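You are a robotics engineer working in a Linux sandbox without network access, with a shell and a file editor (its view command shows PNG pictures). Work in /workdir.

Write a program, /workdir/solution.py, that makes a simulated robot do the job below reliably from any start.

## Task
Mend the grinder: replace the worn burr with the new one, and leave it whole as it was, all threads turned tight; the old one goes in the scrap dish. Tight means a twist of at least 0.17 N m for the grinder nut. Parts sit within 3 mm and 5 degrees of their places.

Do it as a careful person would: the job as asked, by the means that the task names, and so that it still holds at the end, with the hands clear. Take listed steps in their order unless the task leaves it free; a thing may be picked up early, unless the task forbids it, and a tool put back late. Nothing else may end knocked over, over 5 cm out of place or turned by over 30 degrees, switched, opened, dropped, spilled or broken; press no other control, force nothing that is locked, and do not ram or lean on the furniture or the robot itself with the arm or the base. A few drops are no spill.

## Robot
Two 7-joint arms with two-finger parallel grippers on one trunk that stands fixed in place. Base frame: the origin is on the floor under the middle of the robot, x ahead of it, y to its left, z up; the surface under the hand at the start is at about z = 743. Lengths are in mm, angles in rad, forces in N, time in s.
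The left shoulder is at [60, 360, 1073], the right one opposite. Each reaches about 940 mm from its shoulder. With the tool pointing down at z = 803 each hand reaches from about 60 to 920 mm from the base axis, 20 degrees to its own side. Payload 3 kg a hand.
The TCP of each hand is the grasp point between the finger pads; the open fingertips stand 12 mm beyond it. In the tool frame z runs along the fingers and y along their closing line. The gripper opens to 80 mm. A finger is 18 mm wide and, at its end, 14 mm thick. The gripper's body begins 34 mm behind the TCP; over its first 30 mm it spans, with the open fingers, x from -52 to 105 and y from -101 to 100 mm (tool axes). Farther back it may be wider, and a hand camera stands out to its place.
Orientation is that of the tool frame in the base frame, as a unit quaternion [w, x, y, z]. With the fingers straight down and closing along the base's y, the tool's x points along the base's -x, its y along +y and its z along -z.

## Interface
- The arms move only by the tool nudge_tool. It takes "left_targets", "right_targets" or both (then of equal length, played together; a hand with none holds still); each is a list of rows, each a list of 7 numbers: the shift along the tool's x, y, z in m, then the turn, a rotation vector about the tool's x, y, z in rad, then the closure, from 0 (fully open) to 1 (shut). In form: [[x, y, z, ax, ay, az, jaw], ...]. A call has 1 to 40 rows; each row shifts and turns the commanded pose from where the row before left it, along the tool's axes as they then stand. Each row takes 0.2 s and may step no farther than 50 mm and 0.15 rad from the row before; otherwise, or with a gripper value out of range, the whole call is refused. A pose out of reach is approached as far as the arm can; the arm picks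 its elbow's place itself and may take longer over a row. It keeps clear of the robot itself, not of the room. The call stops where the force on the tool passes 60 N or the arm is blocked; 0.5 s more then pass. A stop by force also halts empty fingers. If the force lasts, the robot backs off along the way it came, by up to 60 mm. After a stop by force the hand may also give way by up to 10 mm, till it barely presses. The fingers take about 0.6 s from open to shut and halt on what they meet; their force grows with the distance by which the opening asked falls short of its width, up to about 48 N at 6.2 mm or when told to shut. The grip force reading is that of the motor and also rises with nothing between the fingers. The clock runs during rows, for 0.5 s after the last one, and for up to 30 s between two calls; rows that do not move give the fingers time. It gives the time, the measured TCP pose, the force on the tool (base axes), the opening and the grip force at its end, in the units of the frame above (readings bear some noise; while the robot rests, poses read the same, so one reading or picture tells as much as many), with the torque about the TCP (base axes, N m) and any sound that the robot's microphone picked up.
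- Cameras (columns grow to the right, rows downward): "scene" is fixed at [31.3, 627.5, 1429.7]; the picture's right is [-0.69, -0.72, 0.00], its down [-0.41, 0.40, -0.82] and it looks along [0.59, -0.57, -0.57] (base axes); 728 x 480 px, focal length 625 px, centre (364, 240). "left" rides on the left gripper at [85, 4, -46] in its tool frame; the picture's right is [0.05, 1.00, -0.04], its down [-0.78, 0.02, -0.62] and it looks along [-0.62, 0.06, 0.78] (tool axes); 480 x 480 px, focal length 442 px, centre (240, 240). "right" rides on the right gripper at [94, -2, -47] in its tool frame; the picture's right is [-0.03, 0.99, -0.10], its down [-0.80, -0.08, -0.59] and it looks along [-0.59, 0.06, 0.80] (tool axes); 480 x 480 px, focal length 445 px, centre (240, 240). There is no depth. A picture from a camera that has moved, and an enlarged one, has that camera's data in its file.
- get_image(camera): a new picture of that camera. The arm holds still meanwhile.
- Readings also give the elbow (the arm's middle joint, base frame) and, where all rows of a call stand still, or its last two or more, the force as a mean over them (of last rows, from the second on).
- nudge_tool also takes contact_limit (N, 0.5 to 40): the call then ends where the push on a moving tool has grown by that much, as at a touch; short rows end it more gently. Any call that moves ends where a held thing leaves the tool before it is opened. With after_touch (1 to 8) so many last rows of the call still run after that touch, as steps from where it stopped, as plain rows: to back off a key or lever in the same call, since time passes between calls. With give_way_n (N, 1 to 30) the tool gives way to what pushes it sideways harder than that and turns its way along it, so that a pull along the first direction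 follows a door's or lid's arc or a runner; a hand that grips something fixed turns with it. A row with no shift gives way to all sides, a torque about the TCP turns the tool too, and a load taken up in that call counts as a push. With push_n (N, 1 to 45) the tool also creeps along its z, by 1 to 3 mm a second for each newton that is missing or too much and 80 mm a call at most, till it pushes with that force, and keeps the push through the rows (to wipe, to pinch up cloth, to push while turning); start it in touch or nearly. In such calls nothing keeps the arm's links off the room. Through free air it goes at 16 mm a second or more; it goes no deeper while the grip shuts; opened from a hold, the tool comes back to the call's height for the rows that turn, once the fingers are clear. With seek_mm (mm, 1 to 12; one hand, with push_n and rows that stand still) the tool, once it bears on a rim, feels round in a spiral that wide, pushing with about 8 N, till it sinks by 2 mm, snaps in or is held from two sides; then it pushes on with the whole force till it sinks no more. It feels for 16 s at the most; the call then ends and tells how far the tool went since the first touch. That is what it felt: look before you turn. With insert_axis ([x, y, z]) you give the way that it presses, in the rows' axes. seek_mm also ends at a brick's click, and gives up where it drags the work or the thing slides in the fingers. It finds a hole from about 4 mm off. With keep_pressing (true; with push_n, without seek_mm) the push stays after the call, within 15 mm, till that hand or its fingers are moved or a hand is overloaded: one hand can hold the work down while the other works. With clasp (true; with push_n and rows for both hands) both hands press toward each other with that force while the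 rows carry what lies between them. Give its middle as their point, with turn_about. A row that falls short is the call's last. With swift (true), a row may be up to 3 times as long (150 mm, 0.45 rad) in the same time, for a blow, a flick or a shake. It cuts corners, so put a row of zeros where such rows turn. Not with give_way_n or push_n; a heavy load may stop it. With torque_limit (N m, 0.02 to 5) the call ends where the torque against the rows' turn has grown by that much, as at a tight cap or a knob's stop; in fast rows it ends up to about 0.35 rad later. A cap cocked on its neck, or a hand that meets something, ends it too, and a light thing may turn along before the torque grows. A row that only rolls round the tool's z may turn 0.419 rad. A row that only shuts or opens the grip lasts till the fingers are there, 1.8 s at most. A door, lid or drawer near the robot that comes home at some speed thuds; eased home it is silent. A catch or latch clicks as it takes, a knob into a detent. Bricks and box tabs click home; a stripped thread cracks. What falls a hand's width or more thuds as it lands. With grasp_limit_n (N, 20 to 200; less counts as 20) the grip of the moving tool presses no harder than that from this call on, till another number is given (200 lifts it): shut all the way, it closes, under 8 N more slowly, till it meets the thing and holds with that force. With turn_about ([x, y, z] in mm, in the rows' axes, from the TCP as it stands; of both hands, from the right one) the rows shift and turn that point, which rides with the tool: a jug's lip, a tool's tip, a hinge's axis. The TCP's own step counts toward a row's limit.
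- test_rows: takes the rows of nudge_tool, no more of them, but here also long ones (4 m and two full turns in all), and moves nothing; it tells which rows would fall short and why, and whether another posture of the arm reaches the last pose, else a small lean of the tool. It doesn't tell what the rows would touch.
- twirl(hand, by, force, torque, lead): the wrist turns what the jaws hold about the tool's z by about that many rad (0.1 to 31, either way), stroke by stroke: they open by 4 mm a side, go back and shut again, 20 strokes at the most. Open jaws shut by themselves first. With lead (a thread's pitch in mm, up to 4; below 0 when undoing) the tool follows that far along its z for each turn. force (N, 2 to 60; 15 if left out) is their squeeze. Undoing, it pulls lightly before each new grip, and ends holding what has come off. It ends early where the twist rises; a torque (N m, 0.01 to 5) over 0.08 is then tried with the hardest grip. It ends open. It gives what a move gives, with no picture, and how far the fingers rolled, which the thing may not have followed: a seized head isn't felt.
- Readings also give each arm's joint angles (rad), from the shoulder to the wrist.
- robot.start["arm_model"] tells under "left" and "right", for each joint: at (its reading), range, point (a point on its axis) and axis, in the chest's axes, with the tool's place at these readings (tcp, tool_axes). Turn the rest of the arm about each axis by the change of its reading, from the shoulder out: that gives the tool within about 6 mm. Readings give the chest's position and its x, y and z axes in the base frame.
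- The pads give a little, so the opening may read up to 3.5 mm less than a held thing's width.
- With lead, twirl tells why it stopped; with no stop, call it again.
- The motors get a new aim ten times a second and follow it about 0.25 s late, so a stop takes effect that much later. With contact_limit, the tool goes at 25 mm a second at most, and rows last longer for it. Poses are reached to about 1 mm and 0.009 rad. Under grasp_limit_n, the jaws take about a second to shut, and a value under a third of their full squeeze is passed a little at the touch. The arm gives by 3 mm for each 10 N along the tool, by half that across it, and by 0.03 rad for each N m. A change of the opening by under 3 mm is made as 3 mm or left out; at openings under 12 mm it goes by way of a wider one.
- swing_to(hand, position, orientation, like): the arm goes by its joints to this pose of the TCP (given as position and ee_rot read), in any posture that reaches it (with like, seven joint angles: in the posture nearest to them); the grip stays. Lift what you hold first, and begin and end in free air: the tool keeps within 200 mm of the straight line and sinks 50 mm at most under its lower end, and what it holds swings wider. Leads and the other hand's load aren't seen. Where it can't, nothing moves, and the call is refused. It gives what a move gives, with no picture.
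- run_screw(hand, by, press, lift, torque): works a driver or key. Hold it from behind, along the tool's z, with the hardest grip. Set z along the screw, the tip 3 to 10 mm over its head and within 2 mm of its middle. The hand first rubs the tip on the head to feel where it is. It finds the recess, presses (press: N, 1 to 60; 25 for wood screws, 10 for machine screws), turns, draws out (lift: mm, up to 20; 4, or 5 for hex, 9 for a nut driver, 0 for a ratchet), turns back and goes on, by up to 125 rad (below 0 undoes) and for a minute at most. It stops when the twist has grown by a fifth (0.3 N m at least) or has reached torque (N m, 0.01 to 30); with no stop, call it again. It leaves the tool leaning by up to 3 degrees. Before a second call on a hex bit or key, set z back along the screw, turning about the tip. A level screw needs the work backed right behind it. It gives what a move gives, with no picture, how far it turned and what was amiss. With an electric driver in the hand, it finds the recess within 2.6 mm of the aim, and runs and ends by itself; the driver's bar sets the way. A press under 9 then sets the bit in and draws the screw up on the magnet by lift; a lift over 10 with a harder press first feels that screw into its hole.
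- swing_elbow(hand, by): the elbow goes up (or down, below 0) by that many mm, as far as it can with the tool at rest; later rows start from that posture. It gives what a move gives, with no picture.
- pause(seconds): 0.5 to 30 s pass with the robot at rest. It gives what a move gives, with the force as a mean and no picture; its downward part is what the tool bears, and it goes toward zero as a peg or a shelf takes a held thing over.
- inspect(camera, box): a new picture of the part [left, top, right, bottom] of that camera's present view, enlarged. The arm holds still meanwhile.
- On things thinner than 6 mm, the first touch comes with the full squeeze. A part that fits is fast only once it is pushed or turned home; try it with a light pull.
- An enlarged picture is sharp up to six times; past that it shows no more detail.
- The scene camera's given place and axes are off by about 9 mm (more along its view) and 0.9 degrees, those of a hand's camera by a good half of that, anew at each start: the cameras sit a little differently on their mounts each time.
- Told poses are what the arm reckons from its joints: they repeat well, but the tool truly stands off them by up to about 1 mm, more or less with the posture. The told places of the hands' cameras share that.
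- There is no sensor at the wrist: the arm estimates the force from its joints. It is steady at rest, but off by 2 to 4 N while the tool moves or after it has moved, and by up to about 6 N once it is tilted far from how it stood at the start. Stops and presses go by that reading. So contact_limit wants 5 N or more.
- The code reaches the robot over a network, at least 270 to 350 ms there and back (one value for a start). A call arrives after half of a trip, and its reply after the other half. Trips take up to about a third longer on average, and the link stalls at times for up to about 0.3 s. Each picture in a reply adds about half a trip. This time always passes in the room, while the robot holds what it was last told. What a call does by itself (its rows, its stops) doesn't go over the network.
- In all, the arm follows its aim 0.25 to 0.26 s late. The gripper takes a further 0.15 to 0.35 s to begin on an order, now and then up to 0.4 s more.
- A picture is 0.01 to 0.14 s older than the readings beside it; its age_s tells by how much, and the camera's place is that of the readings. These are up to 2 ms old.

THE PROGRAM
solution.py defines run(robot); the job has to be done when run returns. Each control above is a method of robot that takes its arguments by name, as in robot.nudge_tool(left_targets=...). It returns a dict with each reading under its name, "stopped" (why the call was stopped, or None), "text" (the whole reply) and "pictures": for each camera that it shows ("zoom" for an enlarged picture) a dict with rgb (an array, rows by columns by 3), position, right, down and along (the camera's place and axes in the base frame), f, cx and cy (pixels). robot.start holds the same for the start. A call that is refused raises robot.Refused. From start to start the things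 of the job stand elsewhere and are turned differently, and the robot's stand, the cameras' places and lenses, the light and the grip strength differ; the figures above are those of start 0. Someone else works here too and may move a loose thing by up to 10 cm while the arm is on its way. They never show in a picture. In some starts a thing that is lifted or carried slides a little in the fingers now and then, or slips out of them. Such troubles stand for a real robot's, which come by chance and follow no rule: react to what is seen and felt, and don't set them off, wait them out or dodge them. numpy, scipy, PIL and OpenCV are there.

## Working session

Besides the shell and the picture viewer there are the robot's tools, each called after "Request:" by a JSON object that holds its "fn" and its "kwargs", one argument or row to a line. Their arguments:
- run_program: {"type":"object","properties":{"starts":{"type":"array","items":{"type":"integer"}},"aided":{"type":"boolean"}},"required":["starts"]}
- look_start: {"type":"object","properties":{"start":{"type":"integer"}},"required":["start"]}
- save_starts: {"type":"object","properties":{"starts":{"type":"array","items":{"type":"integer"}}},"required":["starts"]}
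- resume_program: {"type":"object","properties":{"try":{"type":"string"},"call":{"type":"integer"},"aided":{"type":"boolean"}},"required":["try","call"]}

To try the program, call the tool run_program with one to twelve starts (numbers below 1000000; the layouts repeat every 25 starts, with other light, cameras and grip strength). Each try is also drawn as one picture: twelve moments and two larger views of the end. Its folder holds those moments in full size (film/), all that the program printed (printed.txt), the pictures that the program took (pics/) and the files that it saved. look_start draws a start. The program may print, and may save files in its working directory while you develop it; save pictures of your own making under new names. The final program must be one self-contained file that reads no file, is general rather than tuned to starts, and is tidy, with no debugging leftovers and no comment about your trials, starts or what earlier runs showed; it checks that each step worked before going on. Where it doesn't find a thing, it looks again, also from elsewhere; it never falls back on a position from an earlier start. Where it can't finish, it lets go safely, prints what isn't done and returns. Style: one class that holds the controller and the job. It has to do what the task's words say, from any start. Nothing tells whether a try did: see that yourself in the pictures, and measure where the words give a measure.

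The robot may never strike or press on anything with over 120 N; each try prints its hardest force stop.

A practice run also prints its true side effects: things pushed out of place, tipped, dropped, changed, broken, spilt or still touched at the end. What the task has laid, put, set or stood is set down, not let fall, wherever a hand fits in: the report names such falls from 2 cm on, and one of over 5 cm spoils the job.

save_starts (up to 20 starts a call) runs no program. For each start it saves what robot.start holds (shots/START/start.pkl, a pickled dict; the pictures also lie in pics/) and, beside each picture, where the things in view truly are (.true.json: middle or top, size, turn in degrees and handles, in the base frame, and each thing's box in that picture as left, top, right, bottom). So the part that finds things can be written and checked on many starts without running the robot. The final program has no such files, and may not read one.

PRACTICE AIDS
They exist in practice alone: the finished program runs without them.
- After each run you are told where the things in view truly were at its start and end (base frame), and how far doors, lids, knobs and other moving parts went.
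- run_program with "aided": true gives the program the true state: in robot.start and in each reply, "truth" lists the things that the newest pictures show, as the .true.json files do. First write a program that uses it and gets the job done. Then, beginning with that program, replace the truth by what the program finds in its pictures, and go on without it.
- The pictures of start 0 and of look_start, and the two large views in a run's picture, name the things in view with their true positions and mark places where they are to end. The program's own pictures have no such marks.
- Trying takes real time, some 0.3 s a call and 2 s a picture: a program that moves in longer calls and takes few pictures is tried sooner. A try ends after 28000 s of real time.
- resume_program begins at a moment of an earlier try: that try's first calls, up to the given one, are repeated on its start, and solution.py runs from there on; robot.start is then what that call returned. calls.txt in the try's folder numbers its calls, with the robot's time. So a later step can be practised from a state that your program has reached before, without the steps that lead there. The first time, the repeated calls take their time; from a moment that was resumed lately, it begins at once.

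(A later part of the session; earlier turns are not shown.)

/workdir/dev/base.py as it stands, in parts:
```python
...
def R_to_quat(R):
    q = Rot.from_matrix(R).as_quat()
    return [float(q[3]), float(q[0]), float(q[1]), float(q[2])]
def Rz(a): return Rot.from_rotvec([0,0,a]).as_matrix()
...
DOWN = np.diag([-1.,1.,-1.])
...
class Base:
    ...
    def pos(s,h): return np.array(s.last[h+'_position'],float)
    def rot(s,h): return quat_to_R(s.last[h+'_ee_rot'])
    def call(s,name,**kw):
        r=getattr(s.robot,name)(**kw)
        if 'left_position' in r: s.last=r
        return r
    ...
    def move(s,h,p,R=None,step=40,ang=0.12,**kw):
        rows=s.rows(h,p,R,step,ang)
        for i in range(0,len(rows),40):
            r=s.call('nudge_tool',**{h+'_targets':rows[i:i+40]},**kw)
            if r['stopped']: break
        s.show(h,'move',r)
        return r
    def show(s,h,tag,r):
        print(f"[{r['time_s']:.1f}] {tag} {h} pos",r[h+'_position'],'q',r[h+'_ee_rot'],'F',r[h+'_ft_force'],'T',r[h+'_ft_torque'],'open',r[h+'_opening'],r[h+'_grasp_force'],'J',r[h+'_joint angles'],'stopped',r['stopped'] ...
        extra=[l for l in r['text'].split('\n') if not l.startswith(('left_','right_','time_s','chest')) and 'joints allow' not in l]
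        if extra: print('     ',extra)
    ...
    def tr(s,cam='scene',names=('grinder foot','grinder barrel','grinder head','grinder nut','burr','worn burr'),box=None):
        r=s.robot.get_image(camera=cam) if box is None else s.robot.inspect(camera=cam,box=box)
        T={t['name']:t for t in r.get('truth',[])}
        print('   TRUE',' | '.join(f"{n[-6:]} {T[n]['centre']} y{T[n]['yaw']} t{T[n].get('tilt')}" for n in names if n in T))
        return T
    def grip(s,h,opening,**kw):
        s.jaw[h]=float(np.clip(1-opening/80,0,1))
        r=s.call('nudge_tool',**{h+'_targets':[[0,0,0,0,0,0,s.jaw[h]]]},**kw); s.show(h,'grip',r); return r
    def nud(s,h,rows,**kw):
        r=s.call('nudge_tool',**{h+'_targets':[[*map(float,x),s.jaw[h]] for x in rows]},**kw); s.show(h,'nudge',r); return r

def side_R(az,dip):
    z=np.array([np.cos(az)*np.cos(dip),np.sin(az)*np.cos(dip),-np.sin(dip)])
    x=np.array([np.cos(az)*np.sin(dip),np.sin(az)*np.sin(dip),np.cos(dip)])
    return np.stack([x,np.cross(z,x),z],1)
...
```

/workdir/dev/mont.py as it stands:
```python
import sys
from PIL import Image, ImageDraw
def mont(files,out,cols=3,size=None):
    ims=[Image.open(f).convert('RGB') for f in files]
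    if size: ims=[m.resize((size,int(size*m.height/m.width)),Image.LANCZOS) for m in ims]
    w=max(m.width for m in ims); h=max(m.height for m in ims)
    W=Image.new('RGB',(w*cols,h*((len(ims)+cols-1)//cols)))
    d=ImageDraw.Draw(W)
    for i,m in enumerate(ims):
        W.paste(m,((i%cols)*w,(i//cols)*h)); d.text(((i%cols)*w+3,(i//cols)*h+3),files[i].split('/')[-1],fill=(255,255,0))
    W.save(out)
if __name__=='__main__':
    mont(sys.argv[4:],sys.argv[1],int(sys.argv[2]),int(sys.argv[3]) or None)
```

Request:
{"fn": "resume_program", "kwargs": {
  "try": "006_start12",
  "call": 22,
  "aided": true
}}

```text
start 12: the program ran to its end; ended at 192 s after 12 calls; force stops 0; side effects: none; picture: runs/007_start12/film.png
truly, at the start (base frame, mm): grinder foot middle [513.0, 28.0, 818.0], turned -41.0 degrees; burr middle [336.0, 95.0, 751.0], turned -8.0 degrees; grinder barrel middle [513.0, 28.0, 806.0], turned -41.0 degrees; grinder head middle [513.0, 28.0, 868.0], turned -41.0 degrees; grinder nut middle [513.0, 28.0, 897.0], turned -41.0 degrees; mill scrap top [521.0, 143.0, 742.0], turned -74.0 degrees; scrap dish middle [521.0, 143.0, 744.0], turned -74.0 degrees; box leaflet middle [913.0, -312.0, 874.0], turned -78.0 degrees; grinder leaflet middle [825.0, 114.0, 874.0], turned -78.0 degrees; spares dish middle [347.0, 82.0, 744.0], turned -67.0 degrees
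truly, at the end (base frame, mm): grinder foot middle [515.0, 26.0, 818.0], turned -5.0 degrees; burr middle [336.0, 95.0, 751.0], turned -8.0 degrees; grinder barrel middle [515.0, 26.0, 806.0], turned -5.0 degrees; grinder head middle [515.0, 26.0, 868.0], turned -5.0 degrees; grinder nut middle [515.0, 26.0, 902.0], turned 75.0 degrees; mill scrap top [521.0, 143.0, 742.0], turned -74.0 degrees; scrap dish middle [521.0, 143.0, 744.0], turned -74.0 degrees; spares dish middle [347.0, 82.0, 744.0], turned -67.0 degrees; grinder leaflet middle [825.0, 114.0, 874.0], turned -78.0 degrees
6] stopped None
      ['right hand out of reach, approached as far as the arm can: row 1 (row 1: joint 7 at its end (1 is at the shoulder); short by 0.0 mm and 0.122 rad)']
[126.6] move right pos [514.1, 25.1, 907.7] q [0.004, 0.556, 0.831, 0.003] F [-1.0, -1.0, 0.6] T [0.06, -0.15, -0.12] open 35.4 0.0 J [-0.485, 1.52, 1.632, 1.939, -1.511, 1.609, -3.646] stopped None
      ['right hand out of reach, approached as far as the arm can: row 1 (row 1: joint 7 at its end (1 is at the shoulder); short by 0.0 mm and 0.122 rad)']
[127.6] move right pos [514.1, 25.1, 907.7] q [0.004, 0.556, 0.831, 0.003] F [-0.8, -0.9, 0.7] T [0.06, -0.12, -0.12] open 35.4 0.0 J [-0.485, 1.52, 1.632, 1.939, -1.511, 1.609, -3.646] stopped None
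      ['right hand out of reach, approached as far as the arm can: row 1 (row 1: joint 7 at its end (1 is at the shoulder); short by 0.0 mm and 0.122 rad)']
[128.6] move right pos [514.1, 25.1, 907.7] q [0.004, 0.556, 0.831, 0.003] F [-0.7, -1.1, 0.5] T [0.07, -0.12, -0.12] open 35.4 0.0 J [-0.485, 1.52, 1.632, 1.939, -1.511, 1.609, -3.646] stopped None
      ['right hand out of reach, approached as far as the arm can: row 1 (row 1: joint 7 at its end (1 is at the shoulder); short by 0.0 mm and 0.122 rad)']
[130.8] grip right pos [514.4, 25.2, 907.7] q [0.003, 0.556, 0.831, 0.002] F [-0.5, -1.0, 0.5] T [0.08, -0.07, -0.11] open 22.4 22.6 J [-0.483, 1.52, 1.632, 1.937, -1.51, 1.609, -3.646] stopped None
[132.0] move right pos [514.4, 25.1, 908.7] q [0.003, 0.556, 0.831, 0.002] F [-1.2, -0.9, -7.6] T [0.07, -0.17, -0.11] open 22.4 22.2 J [-0.485, 1.518, 1.634, 1.939, -1.506, 1.609, -3.646] stopped None
   TRUE r foot [514.0, 25.0, 820.0] y-8.0 t0 | barrel [514.0, 25.0, 808.0] y-8.0 t0 | r head [515.0, 24.0, 869.0] y-8.0 t0 | er nut [514.0, 25.0, 902.0] y-136.0 t0 | burr [336.0, 95.0, 751.0] y-8.0 t0
still on
[133.6] move right pos [514.3, 25.6, 907.4] q [0.003, 0.556, 0.831, 0.002] F [-1.9, -1.0, 0.4] T [0.09, -0.14, 0.04] open 22.4 22.3 J [-0.483, 1.518, 1.63, 1.937, -1.506, 1.606, -3.646] stopped None
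[191.5] twirl right pos [515.4, 25.8, 908.8] q [-0.003, 0.958, -0.287, 0.008] F [-1.6, -1.0, 1.6] T [0.07, -0.18, -0.14] open 35.4 0.0 J [-0.258, 0.641, 1.038, 2.005, -0.73, 0.902, -1.382] stopped None
      ['fingers rolled: -10.001', 'strokes: 5']
   TRUE r foot [515.0, 26.0, 818.0] y-5.0 t0 | barrel [515.0, 26.0, 806.0] y-5.0 t0 | r head [515.0, 26.0, 868.0] y-5.0 t0 | er nut [515.0, 26.0, 902.0] y75.0 t0 | burr [336.0, 95.0, 751.0] y-8.0 t0
```

```bash
cd /workdir; cat > dev/p1.py <<'EOF'
def run(robot):
    b=Base(robot); h='right'; box=[290,240,440,400]; Z=738
    def roll(a,dz=0,**kw):
        n=int(np.ceil(abs(a)/0.4))
        return b.nud(h,[[0,0,dz/n/1000,0,0,a/n]]*n,**kw)
    for k in range(6):
        j7=b.last['right_joint angles'][6]
        roll(1.3-j7)
        T=b.tr(box=box); G=np.array(T['grinder nut']['centre'])
        R=b.rot(h); yaw=np.arctan2(-R[1,0],-R[0,0])
        b.fine(h,G+[0,0,6],Rz(yaw)@DOWN)
        b.grip(h,0,grasp_limit_n=25)
        roll(-4.4,dz=-0.7)
        T=b.tr(box=box)
        b.nud(h,[[0,0,-0.002,0,0,0]]*2); r=b.last; T=b.tr(box=box)
        if r['right_ft_force'][2]>-3.5: break
        b.nud(h,[[0,0,0.002,0,0,0]]*2)
        b.grip(h,32)
    b.move(h,b.pos(h)+[0,0,20],step=10); T=b.tr(box=box)
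    robot.get_image(camera=h)
    robot.inspect(camera=h,box=[120,240,360,480])
EOF
cat dev/base.py dev/p1.py > solution.py; cat runs/007_start12/calls.txt | tail -3
```

```text
32 133.6 s nudge_tool
33 191.5 s twirl
34 191.8 s inspect
```

Request:
{"fn": "resume_program", "kwargs": {
  "try": "007_start12",
  "call": 34,
  "aided": true
}}

```text
start 12: the program ran to its end; ended at 241 s after 39 calls; force stops 0; side effects: mill nut is still touched; picture: runs/008_start12/film.png
truly, at the start (base frame, mm): grinder foot middle [513.0, 28.0, 818.0], turned -41.0 degrees; burr middle [336.0, 95.0, 751.0], turned -8.0 degrees; grinder barrel middle [513.0, 28.0, 806.0], turned -41.0 degrees; grinder head middle [513.0, 28.0, 868.0], turned -41.0 degrees; grinder nut middle [513.0, 28.0, 897.0], turned -41.0 degrees; mill scrap top [521.0, 143.0, 742.0], turned -74.0 degrees; scrap dish middle [521.0, 143.0, 744.0], turned -74.0 degrees; box leaflet middle [913.0, -312.0, 874.0], turned -78.0 degrees; grinder leaflet middle [825.0, 114.0, 874.0], turned -78.0 degrees; spares dish middle [347.0, 82.0, 744.0], turned -67.0 degrees
truly, at the end (base frame, mm): grinder foot middle [512.0, 26.0, 818.0], turned 22.0 degrees; grinder barrel middle [512.0, 26.0, 806.0], turned 22.0 degrees; grinder head middle [512.0, 26.0, 868.0], turned 23.0 degrees; grinder nut middle [513.0, 26.0, 929.0], turned 109.0 degrees; mill scrap top [521.0, 143.0, 742.0], turned -74.0 degrees; scrap dish middle [521.0, 143.0, 744.0], turned -74.0 degrees; spares dish middle [347.0, 82.0, 744.0], turned -67.0 degrees; grinder leaflet middle [825.0, 114.0, 874.0], turned -78.0 degrees
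 [-1.4, 0.3, 1.1] T [0.0, -0.17, -0.14] open 32.3 0.1 J [0.106, 0.428, 0.625, 2.03, -0.339, 0.792, 0.922] stopped None
   TRUE r foot [513.0, 26.0, 818.0] y21.0 t0 | barrel [513.0, 26.0, 806.0] y21.0 t0 | r head [513.0, 26.0, 868.0] y21.0 t0 | er nut [513.0, 26.0, 904.0] y-143.0 t0 | burr [336.0, 95.0, 751.0] y-8.0 t0
[228.3] move right pos [513.5, 26.3, 910.3] q [0.003, -0.005, 1.0, 0.003] F [-1.5, 0.8, 1.9] T [0.0, -0.2, -0.07] open 32.3 0.0 J [0.108, 0.422, 0.621, 2.037, -0.347, 0.778, 0.927] stopped None
[229.3] move right pos [512.7, 25.7, 910.2] q [0.0, -0.005, 1.0, -0.002] F [-1.3, 0.4, 1.8] T [-0.01, -0.26, -0.16] open 32.3 0.0 J [0.11, 0.424, 0.621, 2.033, -0.347, 0.791, 0.927] stopped None
[230.3] move right pos [513.3, 26.5, 910.2] q [0.0, -0.005, 1.0, -0.002] F [-1.4, 0.6, 2.2] T [0.04, -0.25, -0.1] open 32.3 0.0 J [0.113, 0.426, 0.62, 2.03, -0.349, 0.792, 0.929] stopped None
[231.3] move right pos [512.9, 25.8, 910.1] q [-0.003, -0.001, 1.0, 0.001] F [-0.9, -0.5, 3.5] T [0.09, -0.16, -0.08] open 32.3 0.1 J [0.108, 0.426, 0.623, 2.032, -0.337, 0.792, 0.927] stopped None
[233.3] grip right pos [512.8, 26.3, 910.0] q [-0.003, -0.002, 1.0, 0.0] F [-0.4, 0.0, 3.3] T [-0.01, -0.11, -0.08] open 22.4 22.9 J [0.108, 0.426, 0.623, 2.03, -0.339, 0.792, 0.929] stopped None
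[236.3] nudge right pos [512.4, 26.0, 911.3] q [-0.003, 0.805, 0.593, 0.001] F [-0.1, 0.0, 1.8] T [0.06, -0.06, -0.15] open 22.4 22.7 J [-0.419, 0.902, 1.283, 1.974, -0.998, 1.1, -3.094] stopped None
   TRUE r foot [512.0, 26.0, 818.0] y22.0 t0 | barrel [512.0, 26.0, 806.0] y22.0 t0 | r head [512.0, 26.0, 868.0] y23.0 t0 | er nut [512.0, 26.0, 905.0] y109.0 t0 | burr [336.0, 95.0, 751.0] y-8.0 t0
[238.0] nudge right pos [512.5, 25.8, 915.2] q [-0.003, 0.806, 0.591, 0.001] F [-1.1, -0.9, -0.7] T [0.17, -0.08, -0.08] open 22.4 23.6 J [-0.422, 0.897, 1.288, 1.974, -0.991, 1.105, -3.094] stopped None
   TRUE r foot [512.0, 26.0, 818.0] y22.0 t0 | barrel [512.0, 26.0, 806.0] y22.0 t0 | r head [512.0, 26.0, 868.0] y23.0 t0 | er nut [512.0, 26.0, 909.0] y109.0 t0 | burr [336.0, 95.0, 751.0] y-8.0 t0
[239.6] move right pos [513.0, 25.7, 935.0] q [-0.003, 0.807, 0.591, 0.001] F [-0.1, -0.5, 1.1] T [0.06, -0.04, -0.15] open 22.4 22.8 J [-0.442, 0.876, 1.325, 1.967, -0.958, 1.131, -3.11] stopped None
   TRUE r foot [512.0, 26.0, 818.0] y22.0 t0 | barrel [512.0, 26.0, 806.0] y22.0 t0 | r head [512.0, 26.0, 868.0] y23.0 t0 | er nut [513.0, 26.0, 929.0] y109.0 t0 | burr [336.0, 95.0, 751.0] y-8.0 t0
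```

```bash
cd /workdir; ls runs; cat runs/008*/printed.txt | cut -c1-210 | grep -v " move "; ls runs/008*/pics/*.png | tail -4
```

```text
002_start1
004_start12
005_start12
006_start12
007_start12
008_start12
[194.1] nudge right pos [515.5, 25.5, 909.0] q [0.008, 0.064, 0.998, 0.003] F [-0.6, -1.0, 0.9] T [0.05, -0.05, -0.12] open 35.4 0.0 J [0.155, 0.41, 0.569, 2.044, -0.328, 0.757, 1.052] stopped None
   TRUE r foot [515.0, 26.0, 818.0] y-5.0 t0 | barrel [515.0, 26.0, 806.0] y-5.0 t0 | r head [515.0, 26.0, 868.0] y-5.0 t0 | er nut [515.0, 26.0, 902.0] y75.0 t0 | burr [336.0, 95.0, 751.0] y-8.0 t0
[198.6] grip right pos [515.0, 26.3, 907.9] q [-0.002, 0.065, 0.998, -0.001] F [-0.8, 0.7, 1.9] T [0.05, -0.04, -0.06] open 23.1 23.0 J [0.155, 0.422, 0.572, 2.026, -0.316, 0.784, 1.044] stopped None
[201.6] nudge right pos [515.4, 25.7, 908.6] q [-0.001, 0.845, 0.535, 0.0] F [-1.6, -0.7, -1.6] T [0.04, -0.27, -0.13] open 22.8 23.6 J [-0.4, 0.883, 1.255, 1.967, -0.979, 1.086, -2.969] stopped None
   TRUE r foot [515.0, 26.0, 818.0] y16.0 t0 | barrel [515.0, 26.0, 806.0] y16.0 t0 | r head [516.0, 26.0, 868.0] y16.0 t0 | er nut [515.0, 26.0, 903.0] y-34.0 t0 | burr [336.0, 95.0, 751.0] y-8.0 t0
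[203.2] nudge right pos [515.8, 25.5, 910.1] q [-0.001, 0.846, 0.534, 0.0] F [-1.3, -0.3, -7.1] T [0.12, -0.1, -0.19] open 22.8 22.8 J [-0.401, 0.88, 1.257, 1.967, -0.974, 1.086, -2.967] stopped None
   TRUE r foot [515.0, 26.0, 820.0] y16.0 t0 | barrel [515.0, 26.0, 808.0] y16.0 t0 | r head [516.0, 26.0, 870.0] y16.0 t0 | er nut [515.0, 26.0, 905.0] y-34.0 t0 | burr [336.0, 95.0, 751.0] y-8.0 t0
[204.9] nudge right pos [515.1, 26.1, 908.6] q [0.0, 0.846, 0.534, 0.0] F [-0.9, -1.0, -2.9] T [0.05, -0.07, -0.04] open 22.8 22.3 J [-0.4, 0.881, 1.253, 1.969, -0.977, 1.084, -2.965] stopped None
[206.6] grip right pos [515.1, 26.2, 909.4] q [0.0, 0.846, 0.534, 0.0] F [-0.1, -0.7, 0.8] T [0.05, 0.0, -0.26] open 32.0 0.1 J [-0.4, 0.88, 1.255, 1.969, -0.976, 1.084, -2.965] stopped None
[209.6] nudge right pos [516.2, 25.6, 909.6] q [-0.003, 0.002, 1.0, 0.002] F [-0.7, -0.5, 0.3] T [0.05, -0.01, -0.12] open 32.0 0.0 J [0.112, 0.431, 0.616, 2.025, -0.34, 0.791, 0.93] stopped None
   TRUE r foot [514.0, 26.0, 818.0] y16.0 t0 | barrel [514.0, 26.0, 806.0] y16.0 t0 | r head [515.0, 26.0, 868.0] y16.0 t0 | er nut [514.0, 26.0, 903.0] y-34.0 t0 | burr [336.0, 95.0, 751.0] y-8.0 t0
[215.8] grip right pos [514.0, 25.7, 909.7] q [-0.002, 0.002, 1.0, 0.002] F [0.1, 2.8, 1.3] T [-0.02, -0.09, -0.12] open 22.4 23.0 J [0.11, 0.426, 0.618, 2.033, -0.337, 0.784, 0.93] stopped None
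[218.8] nudge right pos [513.4, 25.5, 910.5] q [-0.002, 0.81, 0.586, -0.002] F [-2.3, 1.6, 0.8] T [-0.05, -0.13, -0.03] open 22.4 22.8 J [-0.412, 0.897, 1.272, 1.969, -0.988, 1.1, -3.087] stopped None
   TRUE r foot [512.0, 25.0, 818.0] y21.0 t0 | barrel [512.0, 25.0, 806.0] y21.0 t0 | r head [513.0, 25.0, 868.0] y21.0 t0 | er nut [513.0, 25.0, 904.0] y-143.0 t0 | burr [336.0, 95.0, 751.0] y-8.0 t0
[220.5] nudge right pos [513.9, 26.0, 911.6] q [-0.002, 0.811, 0.585, -0.002] F [-0.1, 0.5, -6.7] T [-0.08, -0.01, -0.12] open 22.4 22.8 J [-0.41, 0.895, 1.274, 1.967, -0.983, 1.103, -3.086] stopped None
   TRUE r foot [513.0, 25.0, 820.0] y21.0 t0 | barrel [513.0, 26.0, 808.0] y21.0 t0 | r head [514.0, 25.0, 870.0] y21.0 t0 | er nut [513.0, 25.0, 905.0] y-143.0 t0 | burr [336.0, 95.0, 751.0] y-8.0 t0
[222.1] nudge right pos [513.9, 25.9, 910.4] q [-0.001, 0.811, 0.585, -0.002] F [-0.9, 0.2, -0.5] T [-0.08, -0.1, -0.1] open 22.4 22.9 J [-0.407, 0.894, 1.269, 1.967, -0.986, 1.101, -3.082] stopped None
[223.5] grip right pos [514.1, 25.7, 910.5] q [-0.001, 0.811, 0.585, -0.002] F [-0.3, 0.4, 1.1] T [-0.07, -0.06, -0.06] open 32.3 0.1 J [-0.408, 0.894, 1.271, 1.967, -0.986, 1.1, -3.084] stopped None
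[226.8] nudge right pos [513.4, 25.4, 909.9] q [-0.004, -0.004, 1.0, 0.001] F [-1.4, 0.3, 1.1] T [0.0, -0.17, -0.14] open 32.3 0.1 J [0.106, 0.428, 0.625, 2.03, -0.339, 0.792, 0.922] stopped None
   TRUE r foot [513.0, 26.0, 818.0] y21.0 t0 | barrel [513.0, 26.0, 806.0] y21.0 t0 | r head [513.0, 26.0, 868.0] y21.0 t0 | er nut [513.0, 26.0, 904.0] y-143.0 t0 | burr [336.0, 95.0, 751.0] y-8.0 t0
[233.3] grip right pos [512.8, 26.3, 910.0] q [-0.003, -0.002, 1.0, 0.0] F [-0.4, 0.0, 3.3] T [-0.01, -0.11, -0.08] open 22.4 22.9 J [0.108, 0.426, 0.623, 2.03, -0.339, 0.792, 0.929] stopped None
[236.3] nudge right pos [512.4, 26.0, 911.3] q [-0.003, 0.805, 0.593, 0.001] F [-0.1, 0.0, 1.8] T [0.06, -0.06, -0.15] open 22.4 22.7 J [-0.419, 0.902, 1.283, 1.974, -0.998, 1.1, -3.094] stopped None
   TRUE r foot [512.0, 26.0, 818.0] y22.0 t0 | barrel [512.0, 26.0, 806.0] y22.0 t0 | r head [512.0, 26.0, 868.0] y23.0 t0 | er nut [512.0, 26.0, 905.0] y109.0 t0 | burr [336.0, 95.0, 751.0] y-8.0 t0
[238.0] nudge right pos [512.5, 25.8, 915.2] q [-0.003, 0.806, 0.591, 0.001] F [-1.1, -0.9, -0.7] T [0.17, -0.08, -0.08] open 22.4 23.6 J [-0.422, 0.897, 1.288, 1.974, -0.991, 1.105, -3.094] stopped None
   TRUE r foot [512.0, 26.0, 818.0] y22.0 t0 | barrel [512.0, 26.0, 806.0] y22.0 t0 | r head [512.0, 26.0, 868.0] y23.0 t0 | er nut [512.0, 26.0, 909.0] y109.0 t0 | burr [336.0, 95.0, 751.0] y-8.0 t0
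   TRUE r foot [512.0, 26.0, 818.0] y22.0 t0 | barrel [512.0, 26.0, 806.0] y22.0 t0 | r head [512.0, 26.0, 868.0] y23.0 t0 | er nut [513.0, 26.0, 929.0] y109.0 t0 | burr [336.0, 95.0, 751.0] y-8.0 t0
runs/008_start12/pics/082_zoom.png
runs/008_start12/pics/085_zoom.png
runs/008_start12/pics/086_right.png
runs/008_start12/pics/087_zoom.png
```

```bash
cd /workdir; tail -1 runs/008_start12/calls.txt; cat > dev/p1.py <<'EOF'
def run(robot):
    b=Base(robot); h='right'; box=[290,240,440,400]; Z=738
    b.jaw[h]=1
    def roll(a,dz=0,**kw):
        n=int(np.ceil(abs(a)/0.4))
        return b.nud(h,[[0,0,dz/n/1000,0,0,a/n]]*n,**kw)
    G=np.array([512.,26,Z])
    roll(4.4)
    b.move(h,[370,-330,950],DOWN)
    b.move(h,[370,-330,Z+25],DOWN)
    b.move(h,[370,-330,Z+5],DOWN,step=2,contact_limit=6)
    robot.get_image(camera=h)
    b.grip(h,40)
    b.move(h,[370,-330,Z+70],DOWN)
    robot.get_image(camera=h)
    b.move(h,[370,-330,980],DOWN)
    b.jaw[h]=0
    b.move(h,G+[0,0,210],DOWN)
    robot.get_image(camera=h)
    robot.inspect(camera=h,box=[160,160,320,320])
    b.fine(h,G+[0,0,131],DOWN,n=1)
    b.grip(h,0,grasp_limit_n=25)
    b.tr(box=box)
    b.move(h,G+[0,0,160],DOWN,step=5)
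    b.tr(box=box)
    b.move(h,G+[0,0,200],DOWN,step=10)
    b.tr(box=box)
    robot.get_image(camera=h)
    b.move(h,[440,-400,Z+200],DOWN)
    b.move(h,[440,-400,Z+35],DOWN)
    b.move(h,[440,-400,Z+10],DOWN,step=2,contact_limit=6)
    b.grip(h,80)
    b.move(h,[440,-400,Z+100],DOWN)
    robot.get_image(camera=h)
    b.move(h,[440,-400,Z+230],DOWN)
    b.move(h,G+[0,0,210],DOWN)
    robot.get_image(camera=h)
    b.move(h,G+[0,-130,230],DOWN)
    R=side_R(np.radians(90),np.radians(22))
    p=G+[0,-110,200]
    r=b.call('swing_to',hand=h,position=list(map(float,p)),orientation=R_to_quat(R),like=[-0.13,0.6,0.65,2.05,1.65,0.65,0.28]); b.show(h,'swing',r)
    robot.get_image(camera=h)
    b.move(h,G+[0,-110,80],R)
    robot.get_image(camera=h)
    b.fine(h,G+[0,0,80],R,n=1)
    robot.get_image(camera=h)
    b.tr()
    b.grip(h,0,grasp_limit_n=25)
    b.tr()
    b.move(h,G+[0,0,110],R,step=5)
    b.tr()
    b.move(h,G+[0,0,240],R,step=20)
    b.tr()
    robot.get_image(camera=h)
    b.move(h,[620,-380,Z+240],R)
    b.tr(box=box)
    b.move(h,[620,-380,Z+75],R)
    b.move(h,[620,-380,Z+50],R,step=2,contact_limit=6)
    b.grip(h,80)
    b.move(h,[620,-450,Z+75],R)
    robot.get_image(camera=h)
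    b.move(h,[620,-450,Z+200],R)
    b.move(h,G+[0,-110,200],R)
    robot.get_image(camera=h)
    b.move(h,G+[0,-80,60],R)
    robot.get_image(camera=h)
EOF
cat dev/base.py dev/p1.py > solution.py
```

```text
73 240.8 s inspect
```

Request:
{"fn": "resume_program", "kwargs": {
  "try": "008_start12",
  "call": 73,
  "aided": true
}}

```text
start 12: the program ran to its end; ended at 325 s after 58 calls; force stops 0; side effects: none; picture: runs/009_start12/film.png
truly, at the start (base frame, mm): grinder foot middle [513.0, 28.0, 818.0], turned -41.0 degrees; burr middle [336.0, 95.0, 751.0], turned -8.0 degrees; grinder barrel middle [513.0, 28.0, 806.0], turned -41.0 degrees; grinder head middle [513.0, 28.0, 868.0], turned -41.0 degrees; grinder nut middle [513.0, 28.0, 897.0], turned -41.0 degrees; mill scrap top [521.0, 143.0, 742.0], turned -74.0 degrees; scrap dish middle [521.0, 143.0, 744.0], turned -74.0 degrees; box leaflet middle [913.0, -312.0, 874.0], turned -78.0 degrees; grinder leaflet middle [825.0, 114.0, 874.0], turned -78.0 degrees; spares dish middle [347.0, 82.0, 744.0], turned -67.0 degrees
truly, at the end (base frame, mm): grinder foot middle [512.0, 26.0, 818.0], turned 22.0 degrees; worn burr middle [512.0, 27.0, 768.0], turned 22.0 degrees; mill scrap top [521.0, 143.0, 742.0], turned -74.0 degrees; scrap dish middle [521.0, 143.0, 744.0], turned -74.0 degrees; spares dish middle [347.0, 82.0, 744.0], turned -67.0 degrees; grinder leaflet middle [825.0, 114.0, 874.0], turned -78.0 degrees
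2.0, 27.0, 768.0] y22.0 t0
[305.7] move right pos [512.5, 27.0, 977.7] q [-0.395, 0.589, 0.586, 0.393] F [0.6, 0.9, -0.2] T [-0.22, -0.1, 0.0] open 54.1 22.1 J [-0.243, 0.291, 0.796, 2.253, 1.611, 0.778, 0.721] stopped None
   TRUE r foot [512.0, 26.0, 818.0] y22.0 t0 | barrel [512.0, 30.0, 966.0] y22.0 t1 | r head [440.0, -400.0, 759.0] y22.0 t0 | burr [336.0, 95.0, 751.0] y-8.0 t0 | n burr [512.0, 27.0, 768.0] y22.0 t0
[309.6] move right pos [619.7, -380.3, 978.0] q [-0.395, 0.586, 0.586, 0.397] F [1.7, 0.6, -0.5] T [-0.35, -0.02, 0.18] open 54.1 22.2 J [-0.696, 0.445, 0.38, 1.944, 0.942, 1.433, 0.784] stopped None
   TRUE r foot [512.0, 26.0, 818.0] y22.0 t0 | barrel [619.0, -377.0, 966.0] y22.0 t0 | burr [336.0, 95.0, 751.0] y-8.0 t0 | n burr [512.0, 27.0, 768.0] y22.0 t0
[311.9] move right pos [620.6, -380.1, 813.3] q [-0.394, 0.586, 0.585, 0.398] F [1.6, -0.2, 0.1] T [-0.3, -0.01, 0.24] open 54.1 22.1 J [-0.628, 0.787, 0.323, 1.854, 0.909, 1.264, 0.597] stopped None
[314.9] move right pos [621.0, -380.4, 796.8] q [-0.395, 0.584, 0.589, 0.395] F [-0.5, 0.7, 0.3] T [-0.23, -0.12, 0.06] open 54.1 20.7 J [-0.62, 0.826, 0.316, 1.829, 0.897, 1.257, 0.586] stopped stopped in row 11 (right hand): the force on the tool changed by as much as was asked; the commanded pose now lies on the row's line, as far along as the tool got
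      ["stopped in row 11 (right hand): the force on the tool changed by as much as was asked; the commanded pose now lies on the row's line, as far along as the tool got"]
[316.3] grip right pos [620.2, -379.9, 796.9] q [-0.395, 0.584, 0.589, 0.395] F [0.1, 0.6, 0.7] T [-0.2, -0.08, 0.04] open 79.9 0.0 J [-0.62, 0.824, 0.316, 1.833, 0.897, 1.255, 0.585] stopped None
[317.5] move right pos [620.1, -450.5, 813.2] q [-0.397, 0.587, 0.585, 0.394] F [0.8, -0.2, 0.1] T [-0.09, -0.03, 0.1] open 79.9 0.2 J [-0.682, 0.836, 0.262, 1.733, 0.831, 1.384, 0.616] stopped None
[319.6] move right pos [619.1, -449.3, 937.9] q [-0.396, 0.588, 0.585, 0.394] F [0.8, 1.0, 0.8] T [-0.29, -0.05, 0.12] open 79.9 0.1 J [-0.71, 0.576, 0.283, 1.822, 0.864, 1.503, 0.735] stopped None
[322.4] move right pos [512.0, -84.3, 937.2] q [-0.394, 0.585, 0.586, 0.398] F [1.1, 1.5, 0.3] T [-0.26, -0.19, 0.2] open 79.9 0.0 J [-0.386, 0.258, 0.675, 2.386, 1.51, 0.965, 0.597] stopped None
[324.6] move right pos [511.0, -54.3, 797.9] q [-0.395, 0.586, 0.587, 0.395] F [1.9, 1.9, 0.9] T [-0.25, 0.05, 0.3] open 79.9 0.0 J [-0.246, 0.7, 0.59, 2.22, 1.559, 0.787, 0.318] stopped None
```

```bash
cd /workdir; cat runs/009*/printed.txt | cut -c1-230 | head -48; ls runs/009*/pics/*.png | tail -24
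```

```text
[243.9] nudge right pos [513.8, 26.3, 935.3] q [-0.003, -0.006, 1.0, 0.003] F [1.1, -0.1, 1.5] T [0.0, 0.1, -0.17] open 22.4 22.9 J [0.08, 0.384, 0.654, 2.021, -0.304, 0.836, 0.895] stopped None
[246.7] move right pos [365.9, -328.8, 950.0] q [0.002, 0.005, 1.0, 0.0] F [-0.8, 0.4, 1.0] T [-0.03, -0.07, -0.11] open 22.4 21.5 J [-0.173, -0.597, 0.332, 2.965, 0.269, 0.763, -0.08] stopped None
[248.8] move right pos [369.9, -330.5, 763.9] q [-0.002, 0.0, 1.0, 0.0] F [-1.4, -0.8, 1.3] T [0.11, -0.2, -0.04] open 22.4 21.7 J [-0.024, 0.265, -0.047, 2.897, -0.637, -0.021, 0.567] stopped None
[250.7] move right pos [369.7, -330.5, 756.1] q [-0.002, 0.0, 1.0, 0.0] F [-0.1, -0.1, 1.5] T [0.0, 0.01, 0.0] open 22.4 21.7 J [0.037, 0.302, -0.105, 2.885, -0.648, -0.051, 0.581] stopped stopped in row 6 (right hand): the force 
      ["stopped in row 6 (right hand): the force on the tool changed by as much as was asked; the commanded pose now lies on the row's line, as far along as the tool got"]
[252.6] grip right pos [369.7, -330.5, 756.1] q [-0.002, 0.0, 1.0, 0.0] F [-0.2, -0.4, 2.0] T [0.02, -0.03, -0.05] open 40.5 0.0 J [0.037, 0.302, -0.105, 2.885, -0.648, -0.051, 0.581] stopped None
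[254.0] move right pos [370.2, -329.8, 807.6] q [0.001, 0.0, 1.0, -0.001] F [-0.7, 0.1, 1.1] T [0.02, -0.1, -0.02] open 40.5 0.0 J [-0.461, 0.047, 0.499, 2.976, -0.194, 0.124, 0.23] stopped None
[256.4] move right pos [370.2, -330.4, 980.4] q [0.001, -0.001, 1.0, 0.0] F [-0.4, -0.8, 0.8] T [0.08, 0.01, -0.12] open 40.5 0.1 J [-0.253, -0.677, 0.396, 2.911, 0.316, 0.89, -0.141] stopped None
[259.2] move right pos [511.8, 26.9, 947.4] q [-0.001, 0.0, 1.0, -0.002] F [-2.0, -1.6, 0.6] T [0.15, -0.21, -0.07] open 79.9 0.0 J [-0.045, 0.401, 0.799, 2.012, -0.375, 0.881, 0.96] stopped None
[261.3] move right pos [511.5, 25.5, 869.2] q [0.0, 0.0, 1.0, 0.002] F [-1.9, 0.4, 1.0] T [-0.12, -0.26, -0.06] open 79.9 0.1 J [0.016, 0.55, 0.71, 2.035, -0.524, 0.742, 1.052] stopped None
[262.2] move right pos [511.6, 25.6, 869.2] q [0.001, 0.0, 1.0, 0.002] F [-1.8, 0.5, 0.4] T [-0.16, -0.17, -0.03] open 79.9 0.1 J [0.016, 0.548, 0.71, 2.035, -0.524, 0.74, 1.052] stopped None
[264.6] grip right pos [511.6, 25.6, 869.1] q [0.001, 0.0, 1.0, 0.003] F [-1.9, 0.8, 0.4] T [-0.18, -0.18, -0.02] open 57.5 23.1 J [0.016, 0.548, 0.71, 2.037, -0.525, 0.738, 1.052] stopped None
   TRUE r foot [512.0, 26.0, 818.0] y22.0 t0 | barrel [512.0, 26.0, 806.0] y22.0 t0 | r head [512.0, 25.0, 868.0] y22.0 t0 | burr [336.0, 95.0, 751.0] y-8.0 t0
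[267.1] move right pos [513.1, 26.5, 898.2] q [-0.002, 0.0, 1.0, -0.002] F [-1.9, 0.7, 0.4] T [0.0, -0.07, -0.1] open 57.5 23.2 J [-0.007, 0.499, 0.747, 2.023, -0.469, 0.801, 1.018] stopped None
   TRUE r foot [512.0, 26.0, 818.0] y22.0 t0 | barrel [512.0, 26.0, 806.0] y22.0 t0 | r head [513.0, 26.0, 897.0] y22.0 t1 | burr [336.0, 95.0, 751.0] y-8.0 t0
[269.2] move right pos [511.0, 26.4, 938.2] q [-0.002, 0.001, 1.0, -0.001] F [-1.8, 0.5, 0.0] T [0.04, -0.22, -0.13] open 57.5 23.6 J [-0.044, 0.419, 0.794, 2.019, -0.391, 0.864, 0.97] stopped None
   TRUE r foot [512.0, 26.0, 818.0] y22.0 t0 | barrel [512.0, 26.0, 806.0] y22.0 t0 | r head [512.0, 26.0, 937.0] y22.0 t1 | burr [336.0, 95.0, 751.0] y-8.0 t0
[273.5] move right pos [441.2, -401.2, 936.9] q [0.005, -0.001, 1.0, -0.002] F [-0.5, -1.0, 0.8] T [0.14, -0.02, -0.14] open 57.5 23.8 J [-0.548, -0.297, 0.475, 2.758, 0.218, 0.651, -0.267] stopped None
[275.3] move right pos [439.9, -398.1, 772.8] q [-0.001, 0.0, 1.0, 0.001] F [-1.0, 0.9, -0.5] T [-0.09, -0.15, 0.0] open 57.5 23.4 J [-0.45, 0.309, 0.234, 2.717, -0.496, 0.143, 0.264] stopped None
[277.9] move right pos [439.9, -399.8, 760.1] q [-0.001, 0.0, 1.0, 0.001] F [-1.5, 0.3, 1.3] T [-0.06, -0.15, -0.04] open 57.5 24.0 J [-0.398, 0.354, 0.169, 2.698, -0.536, 0.112, 0.293] stopped stopped in row 9 (right hand): the f
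      ["stopped in row 9 (right hand): the force on the tool changed by as much as was asked; the commanded pose now lies on the row's line, as far along as the tool got"]
[279.3] grip right pos [439.9, -399.8, 760.1] q [-0.001, 0.0, 1.0, 0.001] F [-1.2, 0.2, 1.2] T [-0.04, -0.14, -0.05] open 79.9 0.1 J [-0.398, 0.354, 0.169, 2.698, -0.536, 0.112, 0.293] stopped None
[280.5] move right pos [439.6, -399.9, 837.7] q [-0.001, 0.0, 1.0, 0.002] F [-2.0, -0.3, 0.7] T [0.03, -0.22, -0.12] open 79.9 0.1 J [-0.682, 0.054, 0.557, 2.782, -0.082, 0.318, -0.047] stopped None
[282.6] move right pos [440.0, -399.1, 968.6] q [0.003, 0.001, 1.0, -0.001] F [-0.7, -0.3, 1.4] T [0.03, -0.07, -0.15] open 79.9 0.0 J [-0.576, -0.394, 0.501, 2.73, 0.267, 0.771, -0.298] stopped None
[286.3] move right pos [510.8, 25.1, 947.9] q [-0.001, -0.001, 1.0, -0.001] F [-0.2, 0.3, 0.4] T [0.01, -0.02, -0.1] open 79.9 0.1 J [-0.134, 0.435, 0.895, 2.016, -0.435, 0.895, 0.997] stopped None
[288.3] move right pos [512.8, -104.3, 966.8] q [-0.001, -0.001, 1.0, 0.0] F [-0.4, 1.4, 2.0] T [-0.1, 0.0, -0.13] open 79.9 0.0 J [-0.476, 0.103, 0.997, 2.288, -0.119, 0.801, 0.599] stopped None
[292.3] swing right pos [512.0, -84.4, 938.1] q [-0.394, 0.587, 0.585, 0.398] F [0.7, 1.3, 0.5] T [-0.29, -0.1, 0.19] open 79.9 0.2 J [-0.405, 0.26, 0.695, 2.386, 1.504, 0.962, 0.602] stopped None
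[294.3] move right pos [511.3, -83.4, 818.1] q [-0.397, 0.584, 0.589, 0.392] F [0.1, 1.7, 0.1] T [-0.25, -0.08, 0.0] open 79.9 0.1 J [-0.319, 0.625, 0.599, 2.272, 1.492, 0.833, 0.368] stopped None
[296.2] move right pos [512.7, 25.6, 817.7] q [-0.395, 0.588, 0.586, 0.393] F [-0.8, 0.9, -0.7] T [-0.15, -0.15, 0.04] open 79.9 0.2 J [-0.14, 0.737, 0.672, 2.122, 1.653, 0.67, 0.358] stopped None
[297.2] move right pos [512.4, 26.1, 818.0] q [-0.396, 0.585, 0.585, 0.398] F [-0.8, 0.3, 0.0] T [-0.16, -0.15, 0.03] open 79.9 0.1 J [-0.145, 0.738, 0.674, 2.124, 1.658, 0.677, 0.346] stopped None
   TRUE r foot [512.0, 26.0, 818.0] y22.0 t0 | barrel [512.0, 29.0, 806.0] y23.0 t0 | r head [440.0, -400.0, 759.0] y22.0 t0 | n burr [512.0, 27.0, 768.0] y23.0 t0
[300.7] grip right pos [512.5, 26.0, 818.2] q [-0.397, 0.585, 0.586, 0.397] F [-1.1, 0.1, 0.4] T [-0.17, -0.17, 0.03] open 54.1 22.7 J [-0.145, 0.738, 0.674, 2.124, 1.658, 0.677, 0.346] stopped None
   TRUE r foot [512.0, 26.0, 818.0] y22.0 t0 | barrel [512.0, 29.0, 806.0] y22.0 t0 | r head [440.0, -400.0, 759.0] y22.0 t0 | n burr [512.0, 27.0, 768.0] y23.0 t0
[303.1] move right pos [511.7, 25.8, 848.0] q [-0.396, 0.586, 0.585, 0.398] F [-0.6, 0.4, 0.1] T [-0.16, -0.11, -0.09] open 54.1 22.2 J [-0.164, 0.656, 0.702, 2.161, 1.658, 0.686, 0.4] stopped None
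   TRUE r foot [512.0, 26.0, 818.0] y22.0 t0 | barrel [511.0, 29.0, 836.0] y22.0 t0 | r head [440.0, -400.0, 759.0] y22.0 t0 | burr [336.0, 95.0, 751.0] y-8.0 t0 | n burr [512.0, 27.0, 768.0] y22.0 t0
[305.7] move right pos [512.5, 27.0, 977.7] q [-0.395, 0.589, 0.586, 0.393] F [0.6, 0.9, -0.2] T [-0.22, -0.1, 0.0] open 54.1 22.1 J [-0.243, 0.291, 0.796, 2.253, 1.611, 0.778, 0.721] stopped None
   TRUE r foot [512.0, 26.0, 818.0] y22.0 t0 | barrel [512.0, 30.0, 966.0] y22.0 t1 | r head [440.0, -400.0, 759.0] y22.0 t0 | burr [336.0, 95.0, 751.0] y-8.0 t0 | n burr [512.0, 27.0, 768.0] y22.0 t0
[309.6] move right pos [619.7, -380.3, 978.0] q [-0.395, 0.586, 0.586, 0.397] F [1.7, 0.6, -0.5] T [-0.35, -0.02, 0.18] open 54.1 22.2 J [-0.696, 0.445, 0.38, 1.944, 0.942, 1.433, 0.784] stopped None
   TRUE r foot [512.0, 26.0, 818.0] y22.0 t0 | barrel [619.0, -377.0, 966.0] y22.0 t0 | burr [336.0, 95.0, 751.0] y-8.0 t0 | n burr [512.0, 27.0, 768.0] y22.0 t0
[311.9] move right pos [620.6, -380.1, 813.3] q [-0.394, 0.586, 0.585, 0.398] F [1.6, -0.2, 0.1] T [-0.3, -0.01, 0.24] open 54.1 22.1 J [-0.628, 0.787, 0.323, 1.854, 0.909, 1.264, 0.597] stopped None
[314.9] move right pos [621.0, -380.4, 796.8] q [-0.395, 0.584, 0.589, 0.395] F [-0.5, 0.7, 0.3] T [-0.23, -0.12, 0.06] open 54.1 20.7 J [-0.62, 0.826, 0.316, 1.829, 0.897, 1.257, 0.586] stopped stopped in row 11 (right hand): the
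      ["stopped in row 11 (right hand): the force on the tool changed by as much as was asked; the commanded pose now lies on the row's line, as far along as the tool got"]
[316.3] grip right pos [620.2, -379.9, 796.9] q [-0.395, 0.584, 0.589, 0.395] F [0.1, 0.6, 0.7] T [-0.2, -0.08, 0.04] open 79.9 0.0 J [-0.62, 0.824, 0.316, 1.833, 0.897, 1.255, 0.585] stopped None
[317.5] move right pos [620.1, -450.5, 813.2] q [-0.397, 0.587, 0.585, 0.394] F [0.8, -0.2, 0.1] T [-0.09, -0.03, 0.1] open 79.9 0.2 J [-0.682, 0.836, 0.262, 1.733, 0.831, 1.384, 0.616] stopped None
[319.6] move right pos [619.1, -449.3, 937.9] q [-0.396, 0.588, 0.585, 0.394] F [0.8, 1.0, 0.8] T [-0.29, -0.05, 0.12] open 79.9 0.1 J [-0.71, 0.576, 0.283, 1.822, 0.864, 1.503, 0.735] stopped None
[322.4] move right pos [512.0, -84.3, 937.2] q [-0.394, 0.585, 0.586, 0.398] F [1.1, 1.5, 0.3] T [-0.26, -0.19, 0.2] open 79.9 0.0 J [-0.386, 0.258, 0.675, 2.386, 1.51, 0.965, 0.597] stopped None
[324.6] move right pos [511.0, -54.3, 797.9] q [-0.395, 0.586, 0.587, 0.395] F [1.9, 1.9, 0.9] T [-0.25, 0.05, 0.3] open 79.9 0.0 J [-0.246, 0.7, 0.59, 2.22, 1.559, 0.787, 0.318] stopped None
runs/009_start12/pics/089_zoom.png
runs/009_start12/pics/094_right.png
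runs/009_start12/pics/098_right.png
runs/009_start12/pics/101_right.png
runs/009_start12/pics/102_zoom.png
runs/009_start12/pics/106_zoom.png
runs/009_start12/pics/109_zoom.png
runs/009_start12/pics/111_zoom.png
runs/009_start12/pics/112_right.png
runs/009_start12/pics/118_right.png
runs/009_start12/pics/122_right.png
runs/009_start12/pics/125_right.png
runs/009_start12/pics/127_right.png
runs/009_start12/pics/130_right.png
runs/009_start12/pics/132_scene.png
runs/009_start12/pics/134_scene.png
runs/009_start12/pics/136_scene.png
runs/009_start12/pics/138_scene.png
runs/009_start12/pics/139_right.png
runs/009_start12/pics/141_zoom.png
runs/009_start12/pics/146_right.png
runs/009_start12/pics/150_right.png
runs/009_start12/pics/152_right.png
```

```bash
cd /workdir/runs/009_start12/pics; python3 ../../../dev/mont.py /workdir/pics/a.png 5 400 088_right.png 094_right.png 098_right.png 101_right.png 102_zoom.png 112_right.png 118_right.png 122_right.png 125_right.png 127_right.png 130_right.png 139_right.png 146_right.png 150_right.png 152_right.png;  python3 ../../../dev/mont.py /workdir/pics/b.png 3 640 111_zoom.png 134_scene.png 141_zoom.png
```

```text
Traceback (most recent call last):
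  File "/workdir/runs/009_start12/pics/../../../dev/mont.py", line 13, in <module>
    mont(sys.argv[4:],sys.argv[1],int(sys.argv[2]),int(sys.argv[3]) or None)
    ~~~~^^^^^^^^^^^^^^^^^^^^^^^^^^^^^^^^^^^^^^^^^^^^^^^^^^^^^^^^^^^^^^^^^^^^
  File "/workdir/runs/009_start12/pics/../../../dev/mont.py", line 4, in mont
    ims=[Image.open(f).convert('RGB') for f in files]
         ~~~~~~~~~~^^^
FileNotFoundError: [Errno 2] No such file or directory: '088_right.png'
```

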